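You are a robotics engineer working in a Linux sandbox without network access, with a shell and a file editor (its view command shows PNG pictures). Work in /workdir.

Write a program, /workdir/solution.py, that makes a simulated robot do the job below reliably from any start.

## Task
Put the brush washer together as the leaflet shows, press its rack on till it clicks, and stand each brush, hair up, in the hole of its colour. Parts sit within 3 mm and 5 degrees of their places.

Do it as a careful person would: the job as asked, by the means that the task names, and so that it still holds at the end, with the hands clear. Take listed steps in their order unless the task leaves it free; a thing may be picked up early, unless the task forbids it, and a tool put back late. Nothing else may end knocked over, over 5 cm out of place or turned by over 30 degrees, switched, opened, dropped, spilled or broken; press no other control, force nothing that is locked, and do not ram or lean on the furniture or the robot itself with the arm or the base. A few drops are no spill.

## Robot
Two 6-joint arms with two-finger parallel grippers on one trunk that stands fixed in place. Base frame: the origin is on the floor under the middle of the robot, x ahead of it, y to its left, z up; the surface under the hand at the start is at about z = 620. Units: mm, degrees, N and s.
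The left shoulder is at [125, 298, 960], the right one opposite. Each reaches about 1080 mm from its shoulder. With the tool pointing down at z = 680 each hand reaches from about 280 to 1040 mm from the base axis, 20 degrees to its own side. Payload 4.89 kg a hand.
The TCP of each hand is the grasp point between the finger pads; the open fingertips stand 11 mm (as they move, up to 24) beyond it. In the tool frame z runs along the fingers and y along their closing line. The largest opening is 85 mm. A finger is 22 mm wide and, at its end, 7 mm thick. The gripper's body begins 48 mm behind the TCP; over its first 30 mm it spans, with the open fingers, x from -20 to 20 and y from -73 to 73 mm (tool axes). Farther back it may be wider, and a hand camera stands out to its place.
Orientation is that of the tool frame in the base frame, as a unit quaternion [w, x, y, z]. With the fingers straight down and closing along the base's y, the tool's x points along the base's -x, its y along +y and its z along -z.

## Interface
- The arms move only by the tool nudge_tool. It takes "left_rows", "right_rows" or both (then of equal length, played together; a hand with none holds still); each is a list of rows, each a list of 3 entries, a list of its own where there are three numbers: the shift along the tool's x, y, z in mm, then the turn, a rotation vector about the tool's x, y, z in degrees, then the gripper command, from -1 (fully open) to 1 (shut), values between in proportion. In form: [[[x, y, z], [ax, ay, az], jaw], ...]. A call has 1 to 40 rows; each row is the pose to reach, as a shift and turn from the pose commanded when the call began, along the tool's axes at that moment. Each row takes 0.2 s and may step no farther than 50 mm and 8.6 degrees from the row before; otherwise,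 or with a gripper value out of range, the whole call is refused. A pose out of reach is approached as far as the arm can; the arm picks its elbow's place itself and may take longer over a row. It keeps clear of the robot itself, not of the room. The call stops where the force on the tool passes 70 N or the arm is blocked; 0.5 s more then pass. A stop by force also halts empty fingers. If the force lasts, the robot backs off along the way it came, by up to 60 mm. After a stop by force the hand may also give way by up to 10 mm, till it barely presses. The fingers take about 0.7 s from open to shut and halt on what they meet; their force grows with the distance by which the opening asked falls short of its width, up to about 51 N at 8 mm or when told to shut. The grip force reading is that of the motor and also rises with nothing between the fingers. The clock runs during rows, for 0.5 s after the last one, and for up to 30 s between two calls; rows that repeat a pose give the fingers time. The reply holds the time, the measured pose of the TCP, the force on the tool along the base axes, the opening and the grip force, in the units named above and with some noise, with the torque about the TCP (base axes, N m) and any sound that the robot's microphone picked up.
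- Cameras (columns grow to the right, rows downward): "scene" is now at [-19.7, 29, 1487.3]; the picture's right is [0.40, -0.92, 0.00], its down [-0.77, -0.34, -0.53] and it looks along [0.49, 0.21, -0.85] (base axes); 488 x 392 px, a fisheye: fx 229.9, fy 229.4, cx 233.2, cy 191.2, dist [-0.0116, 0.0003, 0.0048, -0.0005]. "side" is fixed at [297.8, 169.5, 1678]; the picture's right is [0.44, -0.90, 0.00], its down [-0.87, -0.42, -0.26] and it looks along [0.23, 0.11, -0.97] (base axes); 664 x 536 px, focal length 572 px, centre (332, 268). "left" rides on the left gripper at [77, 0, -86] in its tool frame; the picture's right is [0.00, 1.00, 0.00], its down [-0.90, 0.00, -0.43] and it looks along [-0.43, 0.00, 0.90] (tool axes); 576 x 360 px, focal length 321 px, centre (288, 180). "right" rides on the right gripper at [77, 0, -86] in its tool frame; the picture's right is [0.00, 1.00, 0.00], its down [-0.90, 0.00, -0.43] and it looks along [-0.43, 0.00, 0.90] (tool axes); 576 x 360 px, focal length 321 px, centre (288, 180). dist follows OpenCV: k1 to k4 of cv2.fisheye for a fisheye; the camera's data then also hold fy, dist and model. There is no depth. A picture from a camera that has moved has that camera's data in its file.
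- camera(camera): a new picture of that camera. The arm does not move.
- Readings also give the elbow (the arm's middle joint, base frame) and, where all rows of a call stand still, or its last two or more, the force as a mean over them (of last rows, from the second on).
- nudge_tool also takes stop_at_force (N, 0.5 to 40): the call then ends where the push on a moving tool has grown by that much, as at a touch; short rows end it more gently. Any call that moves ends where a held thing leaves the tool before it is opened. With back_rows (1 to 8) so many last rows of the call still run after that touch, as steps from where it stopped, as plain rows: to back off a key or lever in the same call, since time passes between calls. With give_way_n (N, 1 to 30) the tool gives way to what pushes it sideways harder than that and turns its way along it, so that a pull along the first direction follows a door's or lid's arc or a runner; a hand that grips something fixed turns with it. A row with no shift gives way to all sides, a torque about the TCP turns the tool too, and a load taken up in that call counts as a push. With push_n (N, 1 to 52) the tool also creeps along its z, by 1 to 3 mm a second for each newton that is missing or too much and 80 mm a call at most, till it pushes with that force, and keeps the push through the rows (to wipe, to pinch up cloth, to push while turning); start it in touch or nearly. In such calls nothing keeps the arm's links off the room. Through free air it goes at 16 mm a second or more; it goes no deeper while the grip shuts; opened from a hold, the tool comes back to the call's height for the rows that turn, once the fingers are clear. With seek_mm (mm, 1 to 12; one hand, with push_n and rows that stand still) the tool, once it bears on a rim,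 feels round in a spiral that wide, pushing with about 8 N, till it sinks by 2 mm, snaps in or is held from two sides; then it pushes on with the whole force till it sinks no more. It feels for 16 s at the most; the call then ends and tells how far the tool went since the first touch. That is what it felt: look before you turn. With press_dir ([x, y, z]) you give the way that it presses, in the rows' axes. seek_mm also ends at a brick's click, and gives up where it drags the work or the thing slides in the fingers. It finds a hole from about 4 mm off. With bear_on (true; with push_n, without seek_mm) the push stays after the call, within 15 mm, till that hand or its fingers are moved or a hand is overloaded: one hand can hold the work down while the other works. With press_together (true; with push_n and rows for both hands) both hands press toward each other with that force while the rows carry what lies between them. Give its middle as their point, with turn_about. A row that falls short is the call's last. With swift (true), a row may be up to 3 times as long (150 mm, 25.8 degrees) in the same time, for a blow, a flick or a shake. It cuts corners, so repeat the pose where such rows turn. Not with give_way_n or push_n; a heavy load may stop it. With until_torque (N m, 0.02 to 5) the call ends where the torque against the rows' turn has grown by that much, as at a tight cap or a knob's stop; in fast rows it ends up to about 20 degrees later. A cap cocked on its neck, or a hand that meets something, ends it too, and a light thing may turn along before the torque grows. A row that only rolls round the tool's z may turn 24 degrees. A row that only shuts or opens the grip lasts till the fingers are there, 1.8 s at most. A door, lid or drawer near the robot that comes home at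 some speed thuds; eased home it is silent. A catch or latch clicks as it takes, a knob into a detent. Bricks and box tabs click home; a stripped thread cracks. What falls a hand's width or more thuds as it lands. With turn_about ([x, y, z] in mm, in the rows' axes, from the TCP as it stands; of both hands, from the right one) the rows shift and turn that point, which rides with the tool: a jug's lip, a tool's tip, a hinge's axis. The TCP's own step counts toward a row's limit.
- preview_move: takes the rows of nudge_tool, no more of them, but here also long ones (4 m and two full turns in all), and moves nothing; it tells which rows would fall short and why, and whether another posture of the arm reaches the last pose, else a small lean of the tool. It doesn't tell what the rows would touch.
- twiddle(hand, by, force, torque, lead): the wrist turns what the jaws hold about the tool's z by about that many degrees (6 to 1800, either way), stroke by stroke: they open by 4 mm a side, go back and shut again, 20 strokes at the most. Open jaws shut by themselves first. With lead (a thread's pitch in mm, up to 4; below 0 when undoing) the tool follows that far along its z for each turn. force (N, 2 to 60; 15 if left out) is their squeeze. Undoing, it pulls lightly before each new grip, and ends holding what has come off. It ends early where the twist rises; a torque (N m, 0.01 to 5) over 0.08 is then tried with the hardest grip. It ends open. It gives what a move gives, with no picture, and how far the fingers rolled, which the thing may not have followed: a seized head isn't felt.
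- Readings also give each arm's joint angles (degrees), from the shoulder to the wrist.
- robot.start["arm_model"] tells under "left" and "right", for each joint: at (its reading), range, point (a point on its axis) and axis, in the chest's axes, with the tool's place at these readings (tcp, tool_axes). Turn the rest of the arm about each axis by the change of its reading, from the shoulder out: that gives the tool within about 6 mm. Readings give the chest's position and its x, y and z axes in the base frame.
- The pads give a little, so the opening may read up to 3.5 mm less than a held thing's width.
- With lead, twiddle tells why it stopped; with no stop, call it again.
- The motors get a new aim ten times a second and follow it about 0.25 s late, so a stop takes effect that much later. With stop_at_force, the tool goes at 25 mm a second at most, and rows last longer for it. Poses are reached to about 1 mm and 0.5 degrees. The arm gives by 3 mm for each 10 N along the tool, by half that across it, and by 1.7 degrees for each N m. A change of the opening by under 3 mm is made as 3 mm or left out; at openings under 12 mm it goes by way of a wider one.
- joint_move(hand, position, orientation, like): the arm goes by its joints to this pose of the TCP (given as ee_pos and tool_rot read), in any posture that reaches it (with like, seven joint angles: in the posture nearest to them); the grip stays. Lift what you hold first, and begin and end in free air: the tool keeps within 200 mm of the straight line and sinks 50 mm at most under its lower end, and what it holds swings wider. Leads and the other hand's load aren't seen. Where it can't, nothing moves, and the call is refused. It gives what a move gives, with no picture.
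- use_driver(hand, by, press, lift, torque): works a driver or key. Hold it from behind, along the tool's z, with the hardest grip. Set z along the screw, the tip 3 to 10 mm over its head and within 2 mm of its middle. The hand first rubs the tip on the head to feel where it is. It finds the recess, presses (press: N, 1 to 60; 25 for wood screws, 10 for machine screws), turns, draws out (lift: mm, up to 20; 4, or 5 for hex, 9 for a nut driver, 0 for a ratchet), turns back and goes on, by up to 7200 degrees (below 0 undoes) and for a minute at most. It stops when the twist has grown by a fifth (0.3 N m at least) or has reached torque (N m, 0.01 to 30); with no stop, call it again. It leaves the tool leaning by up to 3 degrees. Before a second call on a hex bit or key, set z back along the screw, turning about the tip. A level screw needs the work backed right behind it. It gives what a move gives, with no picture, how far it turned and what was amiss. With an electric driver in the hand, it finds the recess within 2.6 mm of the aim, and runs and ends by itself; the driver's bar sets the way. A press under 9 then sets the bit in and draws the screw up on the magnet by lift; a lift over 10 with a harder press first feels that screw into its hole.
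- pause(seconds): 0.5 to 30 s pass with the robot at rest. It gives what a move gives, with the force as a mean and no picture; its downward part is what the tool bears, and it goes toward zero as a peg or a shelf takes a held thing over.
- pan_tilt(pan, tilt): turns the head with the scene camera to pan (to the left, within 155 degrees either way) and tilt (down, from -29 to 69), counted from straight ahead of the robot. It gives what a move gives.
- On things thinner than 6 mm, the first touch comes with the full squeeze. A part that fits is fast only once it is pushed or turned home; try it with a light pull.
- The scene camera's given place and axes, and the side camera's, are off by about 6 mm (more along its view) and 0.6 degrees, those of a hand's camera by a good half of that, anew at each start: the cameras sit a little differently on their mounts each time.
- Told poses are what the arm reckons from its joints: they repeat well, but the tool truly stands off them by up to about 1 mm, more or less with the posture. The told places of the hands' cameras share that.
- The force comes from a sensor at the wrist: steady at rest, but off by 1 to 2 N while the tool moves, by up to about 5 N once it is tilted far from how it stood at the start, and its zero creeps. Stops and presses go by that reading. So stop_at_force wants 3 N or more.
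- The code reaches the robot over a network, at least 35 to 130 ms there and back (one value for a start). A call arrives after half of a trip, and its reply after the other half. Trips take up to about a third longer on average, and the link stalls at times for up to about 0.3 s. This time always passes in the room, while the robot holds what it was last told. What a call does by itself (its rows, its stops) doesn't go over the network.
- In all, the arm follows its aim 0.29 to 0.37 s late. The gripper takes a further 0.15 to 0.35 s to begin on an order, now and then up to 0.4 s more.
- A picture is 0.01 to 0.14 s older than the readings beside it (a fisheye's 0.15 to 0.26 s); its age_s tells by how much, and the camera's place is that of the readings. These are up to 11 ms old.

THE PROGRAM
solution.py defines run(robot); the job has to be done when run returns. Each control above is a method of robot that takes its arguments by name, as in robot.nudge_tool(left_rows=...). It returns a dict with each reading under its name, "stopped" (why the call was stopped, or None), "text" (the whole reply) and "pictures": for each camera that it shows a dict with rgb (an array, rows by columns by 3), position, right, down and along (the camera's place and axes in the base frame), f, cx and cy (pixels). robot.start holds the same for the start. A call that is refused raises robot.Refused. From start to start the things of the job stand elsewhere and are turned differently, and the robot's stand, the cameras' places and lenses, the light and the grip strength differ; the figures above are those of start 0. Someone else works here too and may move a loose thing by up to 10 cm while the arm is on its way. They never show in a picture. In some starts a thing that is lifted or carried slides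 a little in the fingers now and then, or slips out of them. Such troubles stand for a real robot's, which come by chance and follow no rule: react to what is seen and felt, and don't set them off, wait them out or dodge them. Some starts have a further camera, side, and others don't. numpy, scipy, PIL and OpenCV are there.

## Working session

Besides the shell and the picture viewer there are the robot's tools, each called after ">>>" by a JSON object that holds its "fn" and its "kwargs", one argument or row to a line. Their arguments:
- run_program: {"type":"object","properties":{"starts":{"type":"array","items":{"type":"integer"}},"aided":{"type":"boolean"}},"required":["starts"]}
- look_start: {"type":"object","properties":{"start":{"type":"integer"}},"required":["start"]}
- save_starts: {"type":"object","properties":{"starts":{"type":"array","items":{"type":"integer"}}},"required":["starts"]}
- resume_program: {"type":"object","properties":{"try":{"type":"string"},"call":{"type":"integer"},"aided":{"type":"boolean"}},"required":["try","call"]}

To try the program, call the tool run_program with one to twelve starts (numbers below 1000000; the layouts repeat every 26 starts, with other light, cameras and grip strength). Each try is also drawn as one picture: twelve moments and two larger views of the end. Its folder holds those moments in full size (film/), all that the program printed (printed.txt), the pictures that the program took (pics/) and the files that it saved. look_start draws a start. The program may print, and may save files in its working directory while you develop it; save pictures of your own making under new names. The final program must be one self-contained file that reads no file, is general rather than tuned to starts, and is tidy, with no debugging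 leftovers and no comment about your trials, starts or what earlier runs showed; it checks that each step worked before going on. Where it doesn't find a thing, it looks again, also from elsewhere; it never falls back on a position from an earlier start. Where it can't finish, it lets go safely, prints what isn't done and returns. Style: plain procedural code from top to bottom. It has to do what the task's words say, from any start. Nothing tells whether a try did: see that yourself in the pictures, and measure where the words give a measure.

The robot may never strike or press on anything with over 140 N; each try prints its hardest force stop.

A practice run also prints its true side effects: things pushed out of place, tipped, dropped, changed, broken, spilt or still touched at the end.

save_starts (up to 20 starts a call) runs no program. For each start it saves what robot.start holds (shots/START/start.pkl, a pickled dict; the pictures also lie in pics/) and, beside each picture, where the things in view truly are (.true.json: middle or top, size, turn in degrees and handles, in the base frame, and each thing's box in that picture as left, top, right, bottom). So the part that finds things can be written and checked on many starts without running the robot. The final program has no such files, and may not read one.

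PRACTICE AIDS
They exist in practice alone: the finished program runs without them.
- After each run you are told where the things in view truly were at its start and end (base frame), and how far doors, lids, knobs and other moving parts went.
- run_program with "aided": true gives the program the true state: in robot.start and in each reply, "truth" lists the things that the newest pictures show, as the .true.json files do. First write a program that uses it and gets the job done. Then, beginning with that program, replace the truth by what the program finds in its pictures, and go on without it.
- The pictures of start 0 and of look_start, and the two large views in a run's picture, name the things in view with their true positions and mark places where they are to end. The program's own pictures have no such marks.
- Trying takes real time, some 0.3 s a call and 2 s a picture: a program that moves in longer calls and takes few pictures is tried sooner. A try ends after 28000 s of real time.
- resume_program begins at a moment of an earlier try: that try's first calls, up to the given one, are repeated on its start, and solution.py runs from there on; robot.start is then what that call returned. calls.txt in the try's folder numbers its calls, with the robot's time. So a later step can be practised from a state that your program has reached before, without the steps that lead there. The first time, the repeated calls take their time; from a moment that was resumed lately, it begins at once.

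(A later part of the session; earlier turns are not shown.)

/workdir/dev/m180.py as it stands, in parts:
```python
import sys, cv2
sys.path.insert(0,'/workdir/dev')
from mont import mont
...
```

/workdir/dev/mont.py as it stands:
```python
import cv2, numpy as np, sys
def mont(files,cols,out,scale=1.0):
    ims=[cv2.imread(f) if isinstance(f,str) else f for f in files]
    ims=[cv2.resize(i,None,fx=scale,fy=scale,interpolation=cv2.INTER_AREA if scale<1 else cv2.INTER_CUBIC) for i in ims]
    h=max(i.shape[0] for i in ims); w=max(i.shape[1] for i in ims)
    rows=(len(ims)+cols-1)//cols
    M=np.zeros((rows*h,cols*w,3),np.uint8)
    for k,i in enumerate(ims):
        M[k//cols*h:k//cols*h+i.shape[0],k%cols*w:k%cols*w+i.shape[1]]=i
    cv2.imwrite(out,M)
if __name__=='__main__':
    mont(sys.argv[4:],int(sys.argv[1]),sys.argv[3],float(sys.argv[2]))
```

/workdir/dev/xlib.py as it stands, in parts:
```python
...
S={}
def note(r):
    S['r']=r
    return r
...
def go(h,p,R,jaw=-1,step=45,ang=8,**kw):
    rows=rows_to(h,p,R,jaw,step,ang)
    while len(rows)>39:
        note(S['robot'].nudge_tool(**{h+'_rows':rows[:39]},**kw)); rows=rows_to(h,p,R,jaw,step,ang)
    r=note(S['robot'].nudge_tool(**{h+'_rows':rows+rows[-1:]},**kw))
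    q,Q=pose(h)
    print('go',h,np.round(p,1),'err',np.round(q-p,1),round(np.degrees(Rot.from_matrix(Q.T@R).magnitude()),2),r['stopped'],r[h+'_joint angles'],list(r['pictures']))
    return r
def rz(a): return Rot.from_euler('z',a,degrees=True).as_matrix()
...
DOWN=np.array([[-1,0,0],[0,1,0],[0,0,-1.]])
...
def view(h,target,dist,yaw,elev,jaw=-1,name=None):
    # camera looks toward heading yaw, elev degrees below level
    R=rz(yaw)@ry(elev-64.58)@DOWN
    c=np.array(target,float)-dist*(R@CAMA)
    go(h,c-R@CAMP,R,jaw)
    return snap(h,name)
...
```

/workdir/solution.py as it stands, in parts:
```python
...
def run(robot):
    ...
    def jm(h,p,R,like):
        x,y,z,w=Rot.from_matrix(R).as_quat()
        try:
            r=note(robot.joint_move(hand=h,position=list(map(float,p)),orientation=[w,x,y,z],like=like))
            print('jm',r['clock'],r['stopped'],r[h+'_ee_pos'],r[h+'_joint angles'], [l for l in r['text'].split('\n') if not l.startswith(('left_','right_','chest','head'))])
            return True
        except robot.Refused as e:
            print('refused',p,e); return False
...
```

View /workdir/pics/m1.png

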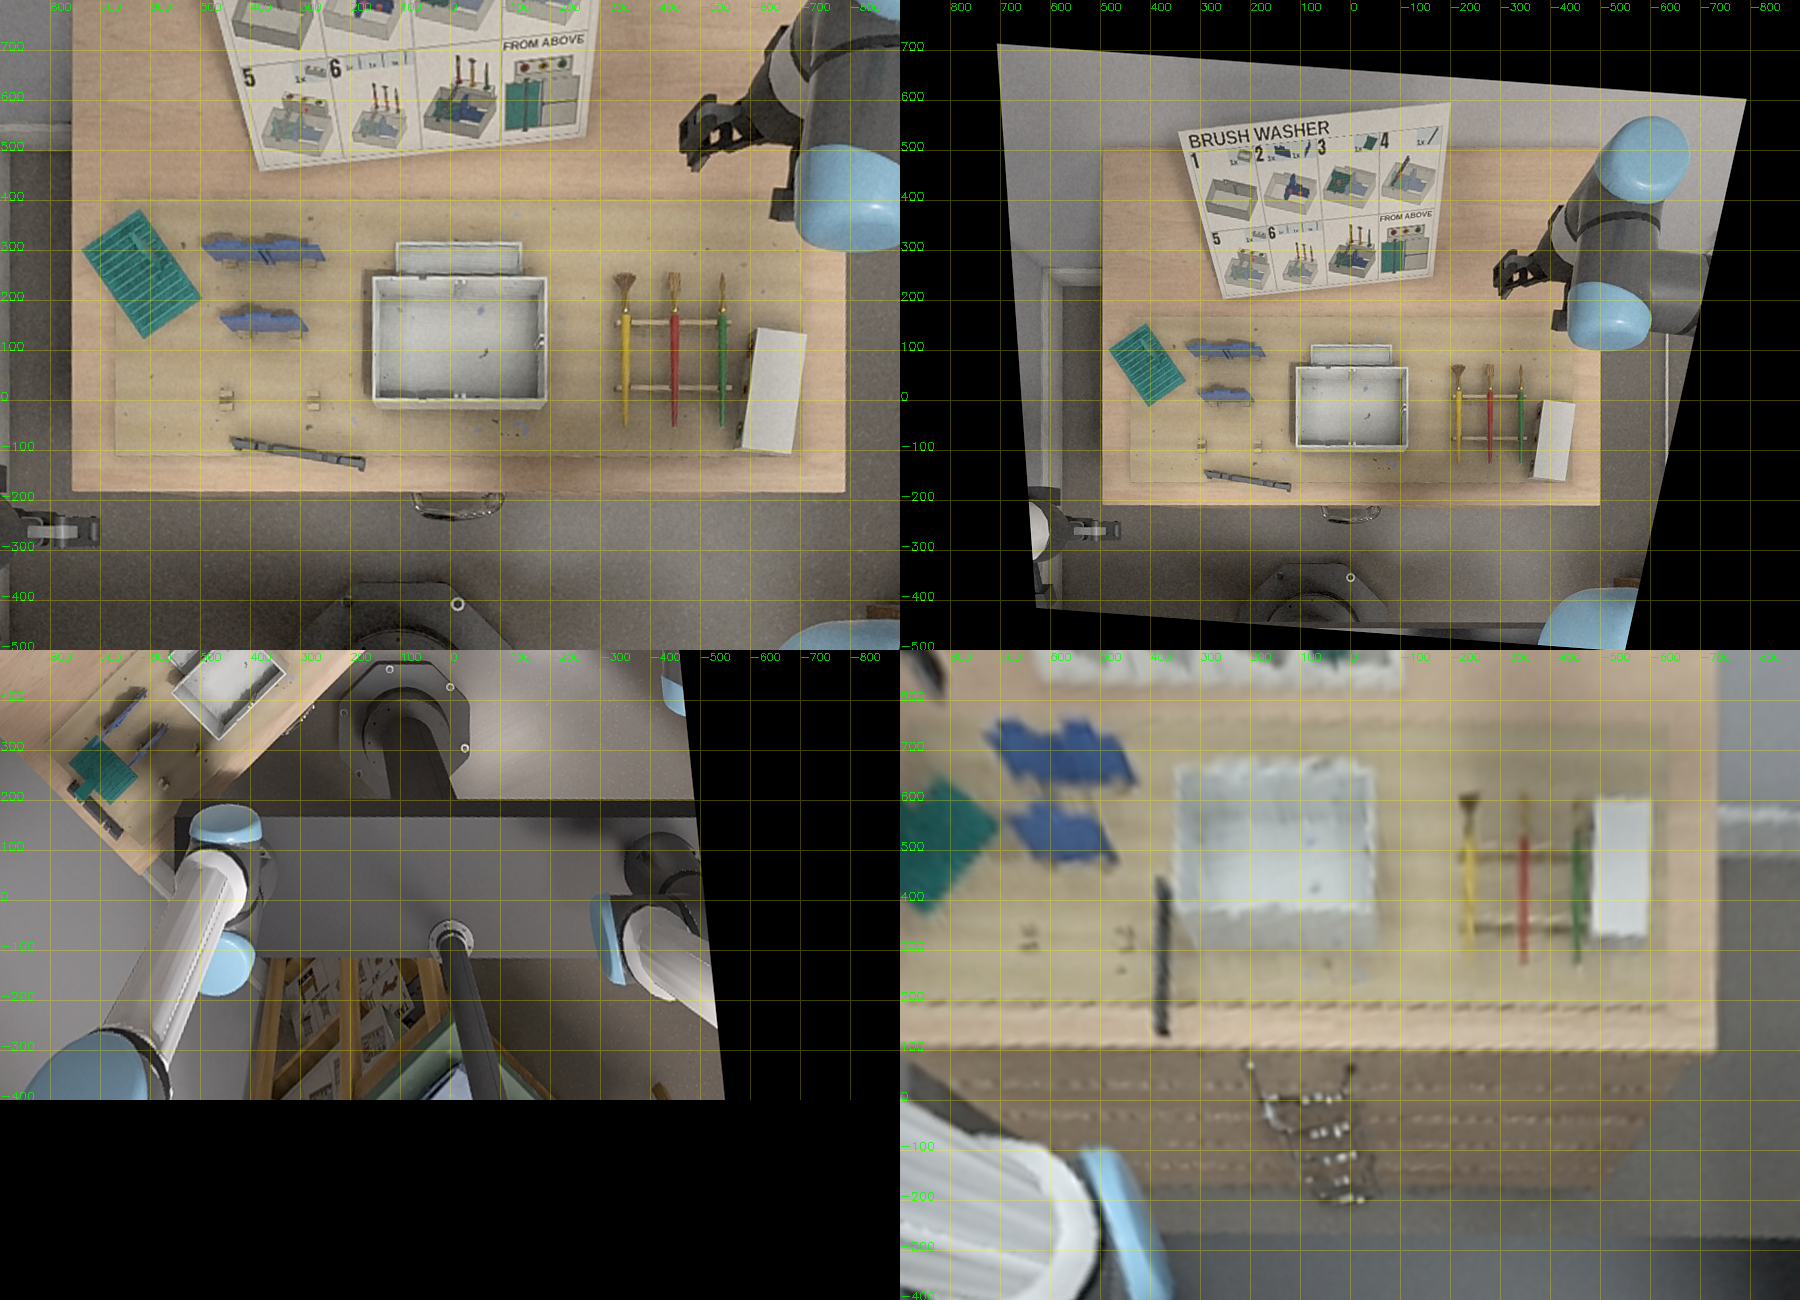

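```bash
cd /workdir
cat > dev/p1_base.py <<'E'
"""Assembles the brush washer and stands the brushes in its rack.

Poses are 4 x 4 matrices in mm. The basin's frame has its origin on the board under the basin's middle,
x toward the rack's socket, y to the left and z up. Each part's frame has these axes once it is in place.
"""
import itertools

import cv2
import numpy as np
from scipy.spatial.transform import Rotation

HANDS = ('left', 'right')


# ---------------------------------------------------------------- poses

def pose(shift=(0, 0, 0), turn=(0, 0, 0)):
    """A pose from a shift and a rotation vector in degrees."""
    T = np.eye(4)
    T[:3, :3] = cv2.Rodrigues(np.radians(np.asarray(turn, float)))[0]
    T[:3, 3] = shift
    return T


def shift(x=0, y=0, z=0):
    return pose((x, y, z))


def turn(x=0, y=0, z=0):
    return pose(turn=(x, y, z))


def inv(T):
    U = np.eye(4)
    U[:3, :3] = T[:3, :3].T
    U[:3, 3] = -T[:3, :3].T @ T[:3, 3]
    return U


def apply(T, points):
    return np.asarray(points, float) @ T[:3, :3].T + T[:3, 3]


def twist(T):
    """The shift and the rotation vector in degrees of a pose, as six numbers."""
    return np.r_[T[:3, 3], np.degrees(Rotation.from_matrix(T[:3, :3]).as_rotvec())]


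def apart(A, B):
    """The distance and the angle between two poses."""
    d = twist(inv(A) @ B)
    return np.linalg.norm(d[:3]), np.linalg.norm(d[3:])


def between(A, B, share):
    d = twist(inv(A) @ B) * share
    return A @ pose(d[:3], d[3:])


def unit(v):
    return v / np.maximum(np.linalg.norm(v, axis=-1, keepdims=True), 1e-9)


def heading(T):
    return np.degrees(np.arctan2(T[1, 0], T[0, 0]))


# ---------------------------------------------------------------- shapes

def box(x0, x1, y0, y1, z0, z1):
    return np.sort(np.array([[x0, y0, z0], [x1, y1, z1]], float), axis=0)


def corners(b):
    return np.array(list(itertools.product(*b.T)))


def creases(boxes, longest=12):
    """The edges of a body of boxes, in short pieces: their ends, and the normals of their two faces."""
    found = {}
    eye = np.eye(3)
    for b, a in itertools.product(boxes, range(3)):
        u, v = (a + 1) % 3, (a + 2) % 3
        cuts = np.unique(np.clip(boxes[:, :, a], b[0, a], b[1, a]))
        signs = np.array(list(itertools.product((-1, 1), repeat=2)))
        for cu, cv in itertools.product(b[:, u], b[:, v]):
            foot = cu * eye[u] + cv * eye[v]
            mids = foot + np.outer((cuts[1:] + cuts[:-1]) / 2, eye[a])
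            probes = (mids[:, None] + 0.02 * signs @ eye[[u, v]])[:, :, None]
            filled = ((probes > boxes[:, 0]) & (probes < boxes[:, 1])).all(-1).any(-1)
            for kind, run in itertools.groupby(range(len(mids)), lambda i: tuple(filled[i])):
                run = list(run)
                if sum(kind) not in (1, 3):
                    continue
                out = -signs[np.argmax(kind)] if sum(kind) == 1 else signs[np.argmin(kind)]
                lo, hi = cuts[run[0]], cuts[run[-1] + 1]
                steps = np.linspace(lo, hi, int(np.ceil((hi - lo) / longest)) + 1)
                for s, e in zip(steps, steps[1:]):
                    piece = [foot + s * eye[a], foot + e * eye[a], out[0] * eye[u], out[1] * eye[v]]
                    found[tuple(np.round(np.r_[piece[0], piece[1]], 2))] = piece
    return np.array(list(found.values()))


def circle(centre, radius, count=10):
    """A level circle as edge pieces."""
    a = np.linspace(0, 2 * np.pi, count + 1)
    rim = centre + radius / np.cos(np.pi / count) ** 0.8 * np.c_[np.cos(a), np.sin(a), 0 * a]
    up = np.tile([0, 0, 1.0], (count, 1))
    return np.stack([rim[:-1], rim[1:], up, up], 1)
E
cat > dev/geo.py <<'E'
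import sys,pickle; sys.path.insert(0,'/workdir/dev')
from p1_base import *
from mont import mont
def camT(p):
    T=np.eye(4); U,_,V=np.linalg.svd(np.c_[p['right'],p['down'],p['along']]); T[:3,:3]=U@V; T[:3,3]=p['position']; return T
def load(f):
    d=pickle.load(open(f,'rb')); p=d['pic']; T=camT(p); r=d['r']
    h=min(HANDS,key=lambda h:np.linalg.norm(np.array(r[h+'_ee_pos'])-T[:3,3]))
    return dict(hand=h,T=T,rgb=p['rgb'],img=cv2.GaussianBlur(p['rgb'].astype(np.float32),(0,0),0.6),r=r,name=f)
F=321.3
def prj(P): return P[...,:2]/P[...,2:]*F+[287.5,179.5]
def hidden(eye,P,boxes):
    d=eye-P; d=d/np.linalg.norm(d,axis=-1,keepdims=True); d[np.abs(d)<1e-9]=1e-9
    t0=(boxes[None,:,0]+.02-P[:,None])/d[:,None]; t1=(boxes[None,:,1]-.02-P[:,None])/d[:,None]
    a=np.minimum(t0,t1).max(-1); b=np.maximum(t0,t1).min(-1)
    return ((b>np.maximum(a,0))).any(1)
def fmask(v):
    m=np.zeros((360,576),np.uint8)
    cv2.fillPoly(m,[np.array([[0,360],[20,360],[130,225],[185,222],[192,290],[160,360]]),np.array([[576,360],[545,360],[450,228],[395,228],[385,290],[420,360]])],1)
    return m
def pieces(v,C,T,boxes,E,others=()):
    M=inv(C)@T; eye=inv(M)[:3,3]
    ok=np.ones(len(E),bool)
    for s in (.1,.5,.9):
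        P=E[:,0]*s+E[:,1]*(1-s); ok&=~hidden(eye,P,boxes)
        for To,bo in others: U=inv(To)@T; ok&=~hidden(apply(U,eye),apply(U,P),bo)
    A=apply(M,E[:,0]);B=apply(M,E[:,1]); ok&=(A[:,2]>20)&(B[:,2]>20)
    a,b=prj(A),prj(B); m=(a+b)/2
    ok&=(m[:,0]>8)&(m[:,0]<568)&(m[:,1]>8)&(m[:,1]<352)&(np.linalg.norm(a-b,axis=1)>4)
    mi=np.clip(m,0,[575,359]).astype(int); ok&=fmask(v)[mi[:,1],mi[:,0]]==0
    return np.flatnonzero(ok),a[ok],b[ok]
def draw(v,a,b,s=2.5):
    im=cv2.resize((255*(v['rgb'][:,:,::-1]/255.)**.7).astype(np.uint8),None,fx=s,fy=s,interpolation=cv2.INTER_CUBIC)
    for p,q in zip(a,b):
        p,q=p*.8+q*.2,p*.2+q*.8
        cv2.line(im,tuple((((p+.5)*s-.5)*16).astype(int)),tuple((((q+.5)*s-.5)*16).astype(int)),(0,0,255),1,cv2.LINE_AA,4)
    return cv2.rotate(im,cv2.ROTATE_180)
def measure(v,a,b,R):
    t=unit(b-a); n=np.c_[-t[:,1],t[:,0]]; k=np.arange(-R-1,R+1.01,.5); s=np.linspace(.15,.85,7)
    P=(a[:,None,None]+(b-a)[:,None,None]*s[None,:,None,None]+n[:,None,None]*k[None,None,:,None]).astype(np.float32)
    I=cv2.remap(v['img'],P[...,0].reshape(len(a),-1),P[...,1].reshape(len(a),-1),cv2.INTER_CUBIC).reshape(len(a),7,len(k),3).mean(1)
    G=np.linalg.norm(I[:,2:]-I[:,:-2],axis=-1); k=k[1:-1]
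    pk=(G[:,1:-1]>=G[:,:-2])&(G[:,1:-1]>=G[:,2:])
    sc=pk*G[:,1:-1]/(G[:,1:-1]+6)*np.exp(-.5*(k[1:-1]/(R*.6))**2)
    i=sc.argmax(1)+1; r=np.arange(len(a)); g0,g1,g2=G[r,i-1],G[r,i],G[r,i+1]
    d=k[i]+.25*(g0-g2)/np.minimum(g0-2*g1+g2,-1e-6)
    return n,d,(sc.max(1)>.1)*g1/(g1+6)
def bundle(objs,views,cal,sched,geom=True,vs=(.4,.04)):
    # objs: name->dict(T,make,par,fix,prior)
    vd=[np.zeros(6) for v in views]
    for R in sched:
        idx={};n=0
        def alloc(k,m):
            nonlocal n; idx[k]=slice(n,n+m); n+=m
        for h in cal: alloc(h,6)
        for i in range(len(views)): alloc(i,6)
        for o,d in objs.items(): alloc(o,6); alloc((o,'p'),len(d['par']))
        H=np.zeros((n,n)); g=np.zeros(n); res=[]
        for o,d in objs.items():
            bx,E=d['make'](**d['par']); d['bx']=bx; d['E']=E
            dE=[]
            for k in d['par']:
                E2=d['make'](**{**d['par'],k:d['par'][k]+1e-3})[1] if k not in d.get('fix',()) and geom else E
                dE.append((E2[:,:2].mean(1)-E[:,:2].mean(1))*1e3 if E2.shape==E.shape else 0*E[:,0])
            d['dE']=np.array(dE)
        for i,v in enumerate(views):
            C=v['T']@pose(cal[v['hand']][:3],cal[v['hand']][3:])@pose(vd[i][:3],vd[i][3:]); v['C']=C; v['ab']=[]
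            for o,d in objs.items():
                j,a,b=pieces(v,C,d['T'],d['bx'],d['E'],[(e['T'],e['bx']) for k,e in objs.items() if k!=o])
                if len(j)<4: continue
                v['ab'].append((a,b))
                nn,dd,w=measure(v,a,b,R); w=w/(1+(dd/(R*.25))**2)/.3**2/4
                M=inv(C)@d['T']; Po=d['E'][j,:2].mean(1); P=apply(M,Po)
                gc=np.c_[nn,-(nn*P[:,:2]).sum(1)/P[:,2]]*F/P[:,2:]; go=gc@M[:3,:3]
                J=np.zeros((len(j),n)); Jc=-np.c_[gc,np.radians(np.cross(P,gc))]
                J[:,idx[v['hand']]]=Jc; J[:,idx[i]]=Jc; J[:,idx[o]]=np.c_[go,np.radians(np.cross(Po,go))]
                J[:,idx[(o,'p')]]=np.einsum('pnk,nk->np',d['dE'][:,j],go)
                H+=J.T@(J*w[:,None]); g+=J.T@(w*dd); res+=list(dd[w>0])
        def prior(k,x,s):
            s=np.repeat(s,3) if len(s)==2 else np.array(s); H[idx[k],idx[k]]+=np.diag(1/s**2); g[idx[k]]-=x/s**2
        for h in cal: prior(h,cal[h],(3.,.35))
        for i in range(len(views)): prior(i,vd[i],vs)
        for o,d in objs.items():
            prior(o,twist(inv(d['T0'])@d['T']),d.get('sig',(1.,1.))); H[idx[(o,'p')],idx[(o,'p')]]+=np.eye(len(d['par']))*1
        x=np.linalg.solve(H,g)
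        for h in cal: cal[h]=cal[h]+x[idx[h]]
        for i in range(len(views)): vd[i]+=x[idx[i]]
        for o,d in objs.items():
            e=x[idx[o]]; d['T']=d['T']@pose(e[:3],e[3:])
            for k,e in zip(d['par'],x[idx[(o,'p')]]): d['par'][k]+=e
    print('res',np.median(np.abs(res)),{h:np.round(c,2) for h,c in cal.items()})
    for o,d in objs.items(): print(o,np.round(twist(d['T']),2),{k:round(float(x),2) for k,x in d['par'].items()})
    return vd
def mk(f):
    def g(**p):
        b=np.array(f(**p)); return b,creases(b)
    return g
@mk
def basin(x0,x1,W,H,wall,fl,rg,rw,rd,rh,ny,nw,nd,sx,sW,sH,sw,sf,s0,ry):
    B=[box(x0,x1,-W,W,0,fl)]; xm=(x0+x1)/2
    for s in(-1,1): B.append(box(x0+wall,x1-wall,s*W,s*(W-wall),fl,H))
    for x,s in((x0,1),(x1,-1)):
        B+=[box(x,x+s*wall,-W,ny-nw,fl,H),box(x,x+s*wall,ny+nw,W,fl,H),box(x,x+s*wall,ny-nw,ny+nw,fl,H-nd)]
        for t in(-1,1): B.append(box(x+s*wall,x+s*(wall+rd),ry+t*rg,ry+t*(rg+rw),fl,rh))
    for t in(-1,1): B.append(box(xm+t*rg,xm+t*(rg+rw),-W+wall,-W+wall+rd,fl,rh))
    B+=[box(x1,sx,-sW,sW,0,sf),box(sx-sw,sx,-sW,sW,sf,sH),box(x1,s0,-sW,sW,sf,sH)]
    for s in(-1,1): B.append(box(s0,sx-sw,s*sW,s*(sW-sw),sf,sH))
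    return B
@mk
def longd(L,t,H,Ht,t0,t1,rg,rw,rd,rh):
    B=[box(-L,L,-t,t,0,H)]
    for s in(-1,1): B+=[box(s*t0,s*t1,-t,t,H,Ht),box(s*rg,s*(rg+rw),-t,-t-rd,0,rh)]
    return B
@mk
def shortd(L,t,H,Ht,t1): return [box(-L,L,-t,t,0,H),box(-t1,t1,-t,t,H,Ht)]
@mk
def scrub(L,W,t,hy,ht,hw,H,p,rw,rl,rh):
    return [box(-L,L,-W,W,0,t),box(-hw,hw,hy-ht,hy+ht,t,H)]+[box(p*k-rw,p*k+rw,-rl,rl,t,rh) for k in np.arange(-4.5,5)]
@mk
def comb(L,t,H,f0,f1,fw,fh,a0,a1,b0,b1,nz):
    B=[box(-L,L,-t,t,0,nz),box(-a0,a0,-t,t,nz,H)]
    for s in(-1,1):
        B+=[box(s*a1,s*b0,-t,t,nz,H),box(s*b1,s*L,-t,t,nz,H)]+[box(s*f0,s*f1,u*t,u*fw,0,fh) for u in(-1,1)]
    return B
def rack(L,W,H,p,ro,ri):
    b=np.array([box(-L,L,-W,W,0,H)])
    return b,np.concatenate([creases(b)]+[circle(np.array([k*p,0,H+.05]),r) for k in(-1,0,1) for r in (ro,ri)])
def show(views,out,cols=2,s=1.7):
    mont([draw(v,np.concatenate([a for a,b in v['ab']]),np.concatenate([b for a,b in v['ab']]),s) for v in views],cols,out)
E
cat > dev/g1.py <<'E'
from geo import *
R='/workdir/runs/004_start0/'
V=[load(R+f'basin_{c}.pkl') for c in 'abcdefg']+[load(R+'leaf0.pkl')]+[load(R+f'rack_{c}.pkl') for c in 'abc']+[load(R+'brush_a.pkl')]
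T=shift(638,200,629)
objs={'basin':dict(T=T,T0=T,make=basin,sig=(.3,.1),fix=(),par=dict(x0=-105,x1=45.1,W=105,H=70,wall=3.01,fl=3.02,rg=2.8,rw=4.03,rd=5.04,rh=69,ny=48,nw=4.6,nd=8,sx=105,sW=81,sH=17,sw=3.3,sf=7,s0=62,ry=0.1))}
cal={'right':np.zeros(6)}
bundle(objs,V,cal,[10,10,8,8,6,6],geom=False,vs=(.01,.001))
bundle(objs,V,cal,[6,6,5,4,3,3,2,2,2])
show([V[i] for i in (1,4,5,7)],'/workdir/pics/m1.png')
E
cd dev; python3 g1.py
```

```text
res 0.6766131520271301 {'right': array([ 1.52, -0.83,  1.91,  0.08, -0.06, -0.26])}
basin [ 6.3806e+02  2.0048e+02  6.2679e+02 -8.0000e-02  4.8000e-01 -4.0000e-02] {'x0': -105.0, 'x1': 45.1, 'W': 105.0, 'H': 70.0, 'wall': 3.01, 'fl': 3.02, 'rg': 2.8, 'rw': 4.03, 'rd': 5.04, 'rh': 69.0, 'ny': 48.0, 'nw': 4.6, 'nd': 8.0, 'sx': 105.0, 'sW': 81.0, 'sH': 17.0, 'sw': 3.3, 'sf': 7.0, 's0': 62.0, 'ry': 0.1}
res 0.17640496045351028 {'right': array([ 0.04, -1.15,  2.36, -0.07,  0.19, -0.14])}
basin [ 6.3800e+02  2.0031e+02  6.2887e+02  8.0000e-02 -2.0000e-02 -1.0000e-02] {'x0': -103.91, 'x1': 45.37, 'W': 104.5, 'H': 69.04, 'wall': 3.57, 'fl': 4.53, 'rg': 2.63, 'rw': 3.72, 'rd': 4.87, 'rh': 68.84, 'ny': 44.81, 'nw': 4.8, 'nd': 3.89, 'sx': 105.41, 'sW': 79.65, 'sH': 13.37, 'sw': 4.11, 'sf': 6.37, 's0': 60.86, 'ry': 0.06}
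```

View /workdir/pics/m1.png

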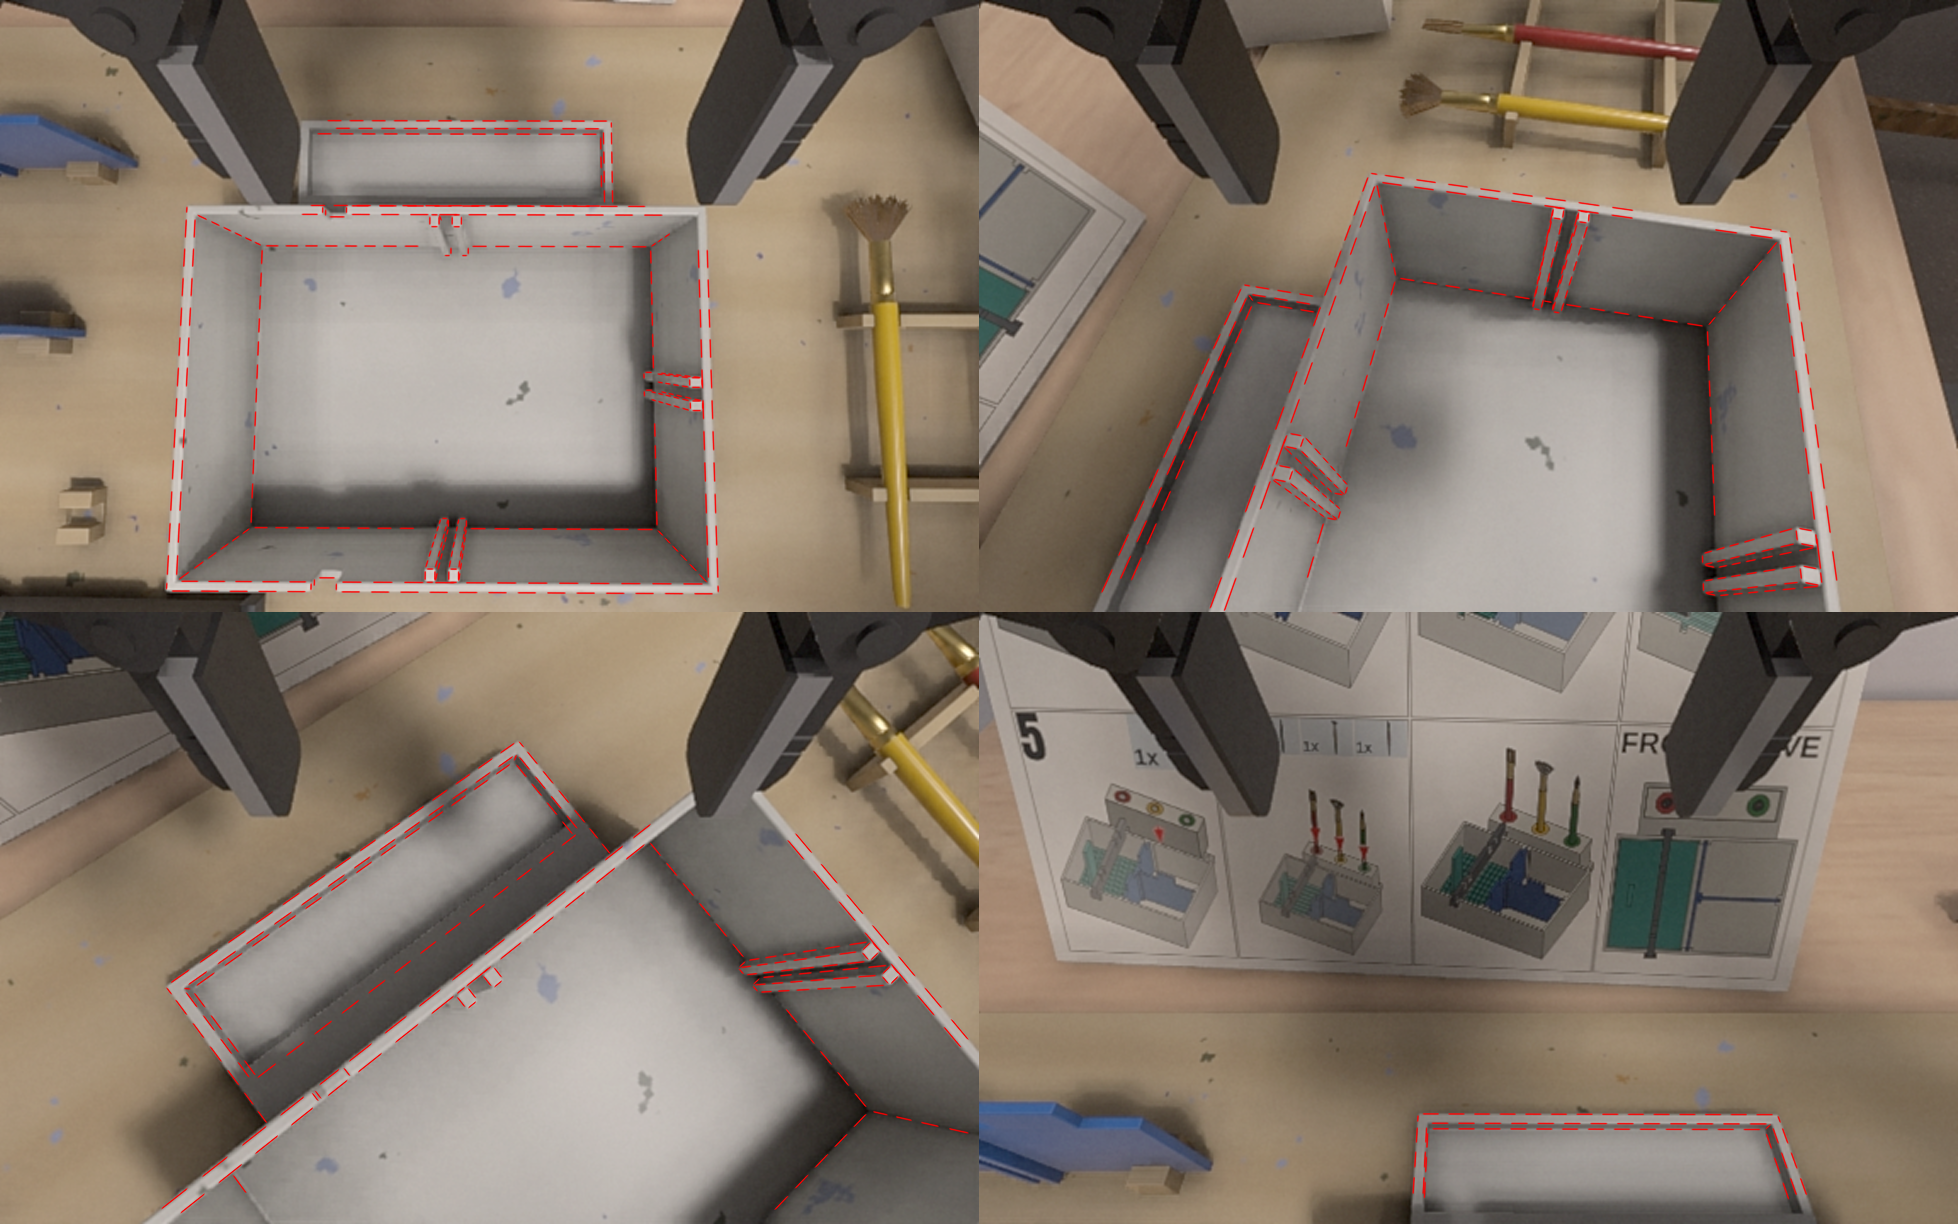

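```bash
cd /workdir; cat dev/xlib.py > solution.py; cat >> solution.py <<'E'
def run(robot):
    S['robot']=robot; note(robot.start)
    go('right',[600,-300,950],DOWN)
    k=0
    def v(t,d,y,e):
        nonlocal k
        view('left',t,d,y,e,name=f'L{k:02d}'); k+=1
    v([630,200,660],300,0,85); v([630,200,660],300,-85,85); v([630,200,660],300,-150,80)
    v([722,200,640],190,-150,75); v([722,250,640],190,-90,70); go('left',[650,250,830],DOWN); v([722,200,640],200,0,100); v([722,150,640],200,90,80)
    v([683,230,690],150,20,60); v([610,200,690],170,-80,70); v([610,110,690],150,-90,65); v([535,230,690],160,-150,70)
    go('left',[600,400,850],rz(-90)@DOWN)
    v([718,440,680],190,-90,60); v([633,440,680],190,-70,60); v([680,440,680],230,-30,45); v([497,377,644],170,-60,50); v([497,377,644],170,30,50)
    v([680,440,680],230,60,50); v([646,608,660],200,45,55); v([646,608,660],200,-45,75)
    go('left',[600,400,900],DOWN)
    go('right',[600,-200,900],DOWN)
    for t,d,y,e in [([808,-92,646],190,100,40),([808,-92,646],190,70,45),([808,-92,646],190,130,45),([605,-71,650],190,90,70),([605,-71,650],200,60,45),([605,-71,650],200,0,60)]:
        view('right',t,d,y,e,name=f'R{k:02d}'); k+=1
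E
sed -i "s/^    print('go',h.*/    if np.linalg.norm(q-p)>3 or r['stopped']: print('go',h,np.round(p,1),'err',np.round(q-p,1),r['stopped'],r[h+'_joint angles'])/" solution.py dev/xlib.py
```

```text
(no output)
```

>>> {"fn": "run_program", "kwargs": {
  "starts": [0]
}}

```text
start 0: the program ran to its end; ended at 71 s after 55 calls; force stops 0; side effects: none; picture: runs/006_start0/film.png
truly, at the start (base frame, mm): long divider middle [718.0, 440.0, 672.0], turned 180.0 degrees; short divider middle [633.0, 440.0, 672.0], turned -90.0 degrees; scrub plate middle [646.0, 608.0, 670.0], turned -171.0 degrees; wiper comb middle [497.0, 377.0, 644.0], turned 179.0 degrees; flat wash brush middle [605.0, -71.0, 649.0], turned -90.0 degrees; stippling brush middle [605.0, -9.0, 649.0], turned -90.0 degrees; pointed brush middle [605.0, -131.0, 649.0], turned -90.0 degrees; brush rack middle [808.0, -92.0, 646.0], turned 12.0 degrees; brush basin middle [638.0, 200.0, 664.0], turned -90.0 degrees; washer parts board middle [638.0, 200.0, 635.0], turned -90.0 degrees
truly, at the end (base frame, mm): long divider middle [718.0, 440.0, 672.0], turned 180.0 degrees; short divider middle [633.0, 440.0, 672.0], turned -90.0 degrees; scrub plate middle [646.0, 608.0, 670.0], turned -171.0 degrees; wiper comb middle [497.0, 377.0, 644.0], turned 179.0 degrees; flat wash brush middle [605.0, -71.0, 649.0], turned -90.0 degrees; stippling brush middle [605.0, -9.0, 649.0], turned -90.0 degrees; pointed brush middle [605.0, -131.0, 649.0], turned -90.0 degrees; brush rack middle [808.0, -92.0, 646.0], turned 12.0 degrees; brush basin middle [638.0, 200.0, 664.0], turned -90.0 degrees; washer parts board middle [638.0, 200.0, 635.0], turned -90.0 degrees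; top plan chest drawer middle [720.0, 200.0, 532.0], slid to 0.0 (shut 0.0, open 613.0); brush washer leaflet middle [925.0, 284.0, 753.0], turned -93.0 degrees; second plan chest drawer middle [720.0, 200.0, 431.0], slid to 0.0 (shut 0.0, open 613.0)
truly, parts that move: top plan chest drawer slides from 0 (shut) to 613 (open) mm: 0 at the start, 0 to 0 on the way, 0 at the end; second plan chest drawer slides from 0 (shut) to 613 (open) mm: 0 at the start, 0 to 0 on the way, 0 at the end; third plan chest drawer slides from 0 (shut) to 613 (open) mm: 0 at the start, 0 to 0 on the way, 0 at the end
```

```bash
cd /workdir/dev; cat > g2.py <<'E'
from geo import *
import glob
R='/workdir/runs/004_start0/'
V=[load(f) for f in sorted(glob.glob('/workdir/runs/006_start0/[LR]*.pkl'))]+[load(f) for f in sorted(glob.glob(R+'*.pkl')) if 'leaf' not in f]
print([(i,v['name'].split('/')[-1][:-4]) for i,v in enumerate(V)][24:])
def O(T,make,sig,fix=(),**par): return dict(T=T,T0=T,make=make,sig=sig,fix=fix,par=par)
objs={'basin':O(shift(638,200,629),basin,(.3,.1),('W','H','x0'),x0=-104.5,x1=45.4,W=105,H=70,wall=3.4,fl=4.,rg=2.7,rw=3.9,rd=4.9,rh=69.5,ny=45,nw=4.8,nd=8,sx=105,sW=79.7,sH=13.5,sw=4.1,sf=6.3,s0=66,ry=0.05),
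'long':O(shift(720,440,632)@turn(z=-90)@turn(x=0),longd,(1.5,2.),('Ht',),L=70.5,t=2,H=65,Ht=81,t0=20,t1=51,rg=2.75,rw=4,rd=5,rh=64),
'short':O(shift(633,440,632)@turn(z=-90),shortd,(1.5,2.),('Ht',),L=49,t=2,H=65,Ht=81,t1=16),
'scrub':O(shift(646,608,629)@turn(z=-81),scrub,(1.,1.),('H',),L=69.5,W=46,t=4,hy=28,ht=3,hw=15,H=82,p=12.5,rw=1.5,rl=42,rh=6.5),
'comb':O(shift(497,377,629)@turn(z=-91),comb,(1.,1.),('H',),L=83,t=4,H=30,f0=76,f1=82,fw=8,fh=8,a0=30,a1=38,b0=50,b1=54,nz=18),
'rack':O(shift(808,-92,646)@turn(z=12)@turn(y=6)@turn(x=91)@shift(z=-31),rack,(2.,3.),L=75,W=17,H=62,p=50,ro=12.5,ri=6.5)}
cal={'right':np.array([0.04,-1.15,2.36,-0.07,0.19,-0.14]),'left':np.zeros(6)}
bundle({'basin':objs['basin']},V,cal,[16,16,12,12,10,10,8,8,6,6],geom=False,vs=(.01,.001))
bundle({'basin':objs['basin']},V,cal,[5,4,4,3,3,2,2,2])
bundle(objs,V,cal,[8,8,6,6,5,5],geom=False)
bundle(objs,V,cal,[6,6,5,5,4,4,3,3,2,2,2])
pickle.dump(({k:(o['T'],o['par']) for k,o in objs.items()},cal),open('g2.pkl','wb'))
show([V[i] for i in (3,7,8,12,14,16,19,20,21)],'/workdir/pics/m1.png',3,1.15)
E
python3 g2.py
```

```text
[(24, 'R24'), (25, 'basin_a'), (26, 'basin_b'), (27, 'basin_c'), (28, 'basin_d'), (29, 'basin_e'), (30, 'basin_f'), (31, 'basin_g'), (32, 'brush_a'), (33, 'comb_a'), (34, 'comb_b'), (35, 'div_top'), (36, 'long_a'), (37, 'rack_a'), (38, 'rack_b'), (39, 'rack_c'), (40, 'scrub_a'), (41, 'scrub_b'), (42, 'scrub_c'), (43, 'short_a')]
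res 0.4868011139333248 {'right': array([ 0.23, -0.88,  2.19,  0.1 ,  0.1 , -0.21]), 'left': array([-0.41,  1.  , -1.2 , -0.18, -0.05, -0.17])}
basin [ 6.3805e+02  1.9998e+02  6.2766e+02  1.1000e-01 -3.4000e-01 -5.0000e-02] {'x0': -104.5, 'x1': 45.4, 'W': 105.0, 'H': 70.0, 'wall': 3.4, 'fl': 4.0, 'rg': 2.7, 'rw': 3.9, 'rd': 4.9, 'rh': 69.5, 'ny': 45.0, 'nw': 4.8, 'nd': 8.0, 'sx': 105.0, 'sW': 79.7, 'sH': 13.5, 'sw': 4.1, 'sf': 6.3, 's0': 66.0, 'ry': 0.05}
res 0.19770550727844238 {'right': array([-0.61, -0.94,  0.97, -0.01,  0.21, -0.19]), 'left': array([-0.03,  1.51, -2.9 , -0.12, -0.07, -0.24])}
basin [ 6.3784e+02  1.9987e+02  6.2873e+02  8.0000e-02 -4.0000e-02  3.0000e-02] {'x0': -104.5, 'x1': 45.4, 'W': 105.0, 'H': 70.0, 'wall': 3.52, 'fl': 5.18, 'rg': 2.63, 'rw': 3.75, 'rd': 5.01, 'rh': 70.13, 'ny': 44.95, 'nw': 4.83, 'nd': 10.91, 'sx': 105.76, 'sW': 80.13, 'sH': 13.74, 'sw': 4.08, 'sf': 6.8, 's0': 65.95, 'ry': -0.04}
res 0.3539564460515976 {'right': array([-0.47, -1.02,  1.36, -0.04,  0.2 , -0.19]), 'left': array([ 0.09,  1.42, -2.81, -0.16, -0.06, -0.23])}
basin [ 6.3789e+02  1.9976e+02  6.2848e+02  8.0000e-02 -5.0000e-02  3.0000e-02] {'x0': -104.5, 'x1': 45.4, 'W': 105.0, 'H': 70.0, 'wall': 3.52, 'fl': 5.18, 'rg': 2.63, 'rw': 3.75, 'rd': 5.01, 'rh': 70.13, 'ny': 44.95, 'nw': 4.83, 'nd': 10.91, 'sx': 105.76, 'sW': 80.13, 'sH': 13.74, 'sw': 4.08, 'sf': 6.8, 's0': 65.95, 'ry': -0.04}
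long [723.83 440.65 632.07   2.73  -2.52 -89.95] {'L': 70.5, 't': 2.0, 'H': 65.0, 'Ht': 81.0, 't0': 20.0, 't1': 51.0, 'rg': 2.75, 'rw': 4.0, 'rd': 5.0, 'rh': 64.0}
short [ 6.3327e+02  4.4060e+02  6.3196e+02  2.3000e-01  6.0000e-02 -8.9850e+01] {'L': 49.0, 't': 2.0, 'H': 65.0, 'Ht': 81.0, 't1': 16.0}
scrub [646.1  608.18 629.65   1.03  -0.78 -81.11] {'L': 69.5, 'W': 46.0, 't': 4.0, 'hy': 28.0, 'ht': 3.0, 'hw': 15.0, 'H': 82.0, 'p': 12.5, 'rw': 1.5, 'rl': 42.0, 'rh': 6.5}
comb [ 4.9700e+02  3.7710e+02  6.2893e+02  3.5000e-01 -1.9000e-01 -9.0760e+01] {'L': 83.0, 't': 4.0, 'H': 30.0, 'f0': 76.0, 'f1': 82.0, 'fw': 8.0, 'fh': 8.0, 'a0': 30.0, 'a1': 38.0, 'b0': 50.0, 'b1': 54.0, 'nz': 18.0}
rack [802.34 -62.25 645.75  90.26  14.55   4.59] {'L': 75.0, 'W': 17.0, 'H': 62.0, 'p': 50.0, 'ro': 12.5, 'ri': 6.5}
res 0.24585385620594025 {'right': array([-0.3 , -1.  ,  1.53, -0.02,  0.19, -0.18]), 'left': array([ 0.04,  1.49, -2.52, -0.1 , -0.08, -0.23])}
basin [ 6.3782e+02  1.9984e+02  6.2835e+02  8.0000e-02 -3.0000e-02  2.0000e-02] {'x0': -104.5, 'x1': 45.36, 'W': 105.0, 'H': 70.0, 'wall': 3.55, 'fl': 5.22, 'rg': 2.63, 'rw': 3.75, 'rd': 5.0, 'rh': 70.1, 'ny': 44.94, 'nw': 4.81, 'nd': 11.09, 'sx': 105.68, 'sW': 80.09, 'sH': 13.79, 'sw': 4.08, 'sf': 6.83, 's0': 65.88, 'ry': -0.04}
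long [723.6  440.25 631.89   2.71  -2.57 -89.94] {'L': 70.29, 't': 1.87, 'H': 64.79, 'Ht': 81.0, 't0': 20.22, 't1': 49.78, 'rg': 2.54, 'rw': 3.74, 'rd': 5.06, 'rh': 64.92}
short [ 6.3327e+02  4.4031e+02  6.3213e+02  2.0000e-01  1.4000e-01 -8.9940e+01] {'L': 48.59, 't': 1.84, 'H': 64.77, 'Ht': 81.0, 't1': 14.78}
scrub [ 6.4602e+02  6.0886e+02  6.2966e+02  5.4000e-01  1.9000e-01 -8.1310e+01] {'L': 69.78, 'W': 45.82, 't': 3.89, 'hy': 26.38, 'ht': 2.75, 'hw': 13.9, 'H': 82.0, 'p': 12.29, 'rw': 3.58, 'rl': 42.0, 'rh': 5.47}
comb [ 4.9708e+02  3.7717e+02  6.2896e+02  3.6000e-01 -1.5000e-01 -9.0780e+01] {'L': 82.85, 't': 3.81, 'H': 30.0, 'f0': 76.32, 'f1': 83.16, 'fw': 7.75, 'fh': 7.32, 'a0': 30.0, 'a1': 37.69, 'b0': 49.84, 'b1': 54.16, 'nz': 15.75}
rack [802.23 -61.97 645.57  90.21  14.62   4.58] {'L': 75.06, 'W': 16.83, 'H': 62.06, 'p': 52.1, 'ro': 12.25, 'ri': 5.53}
```

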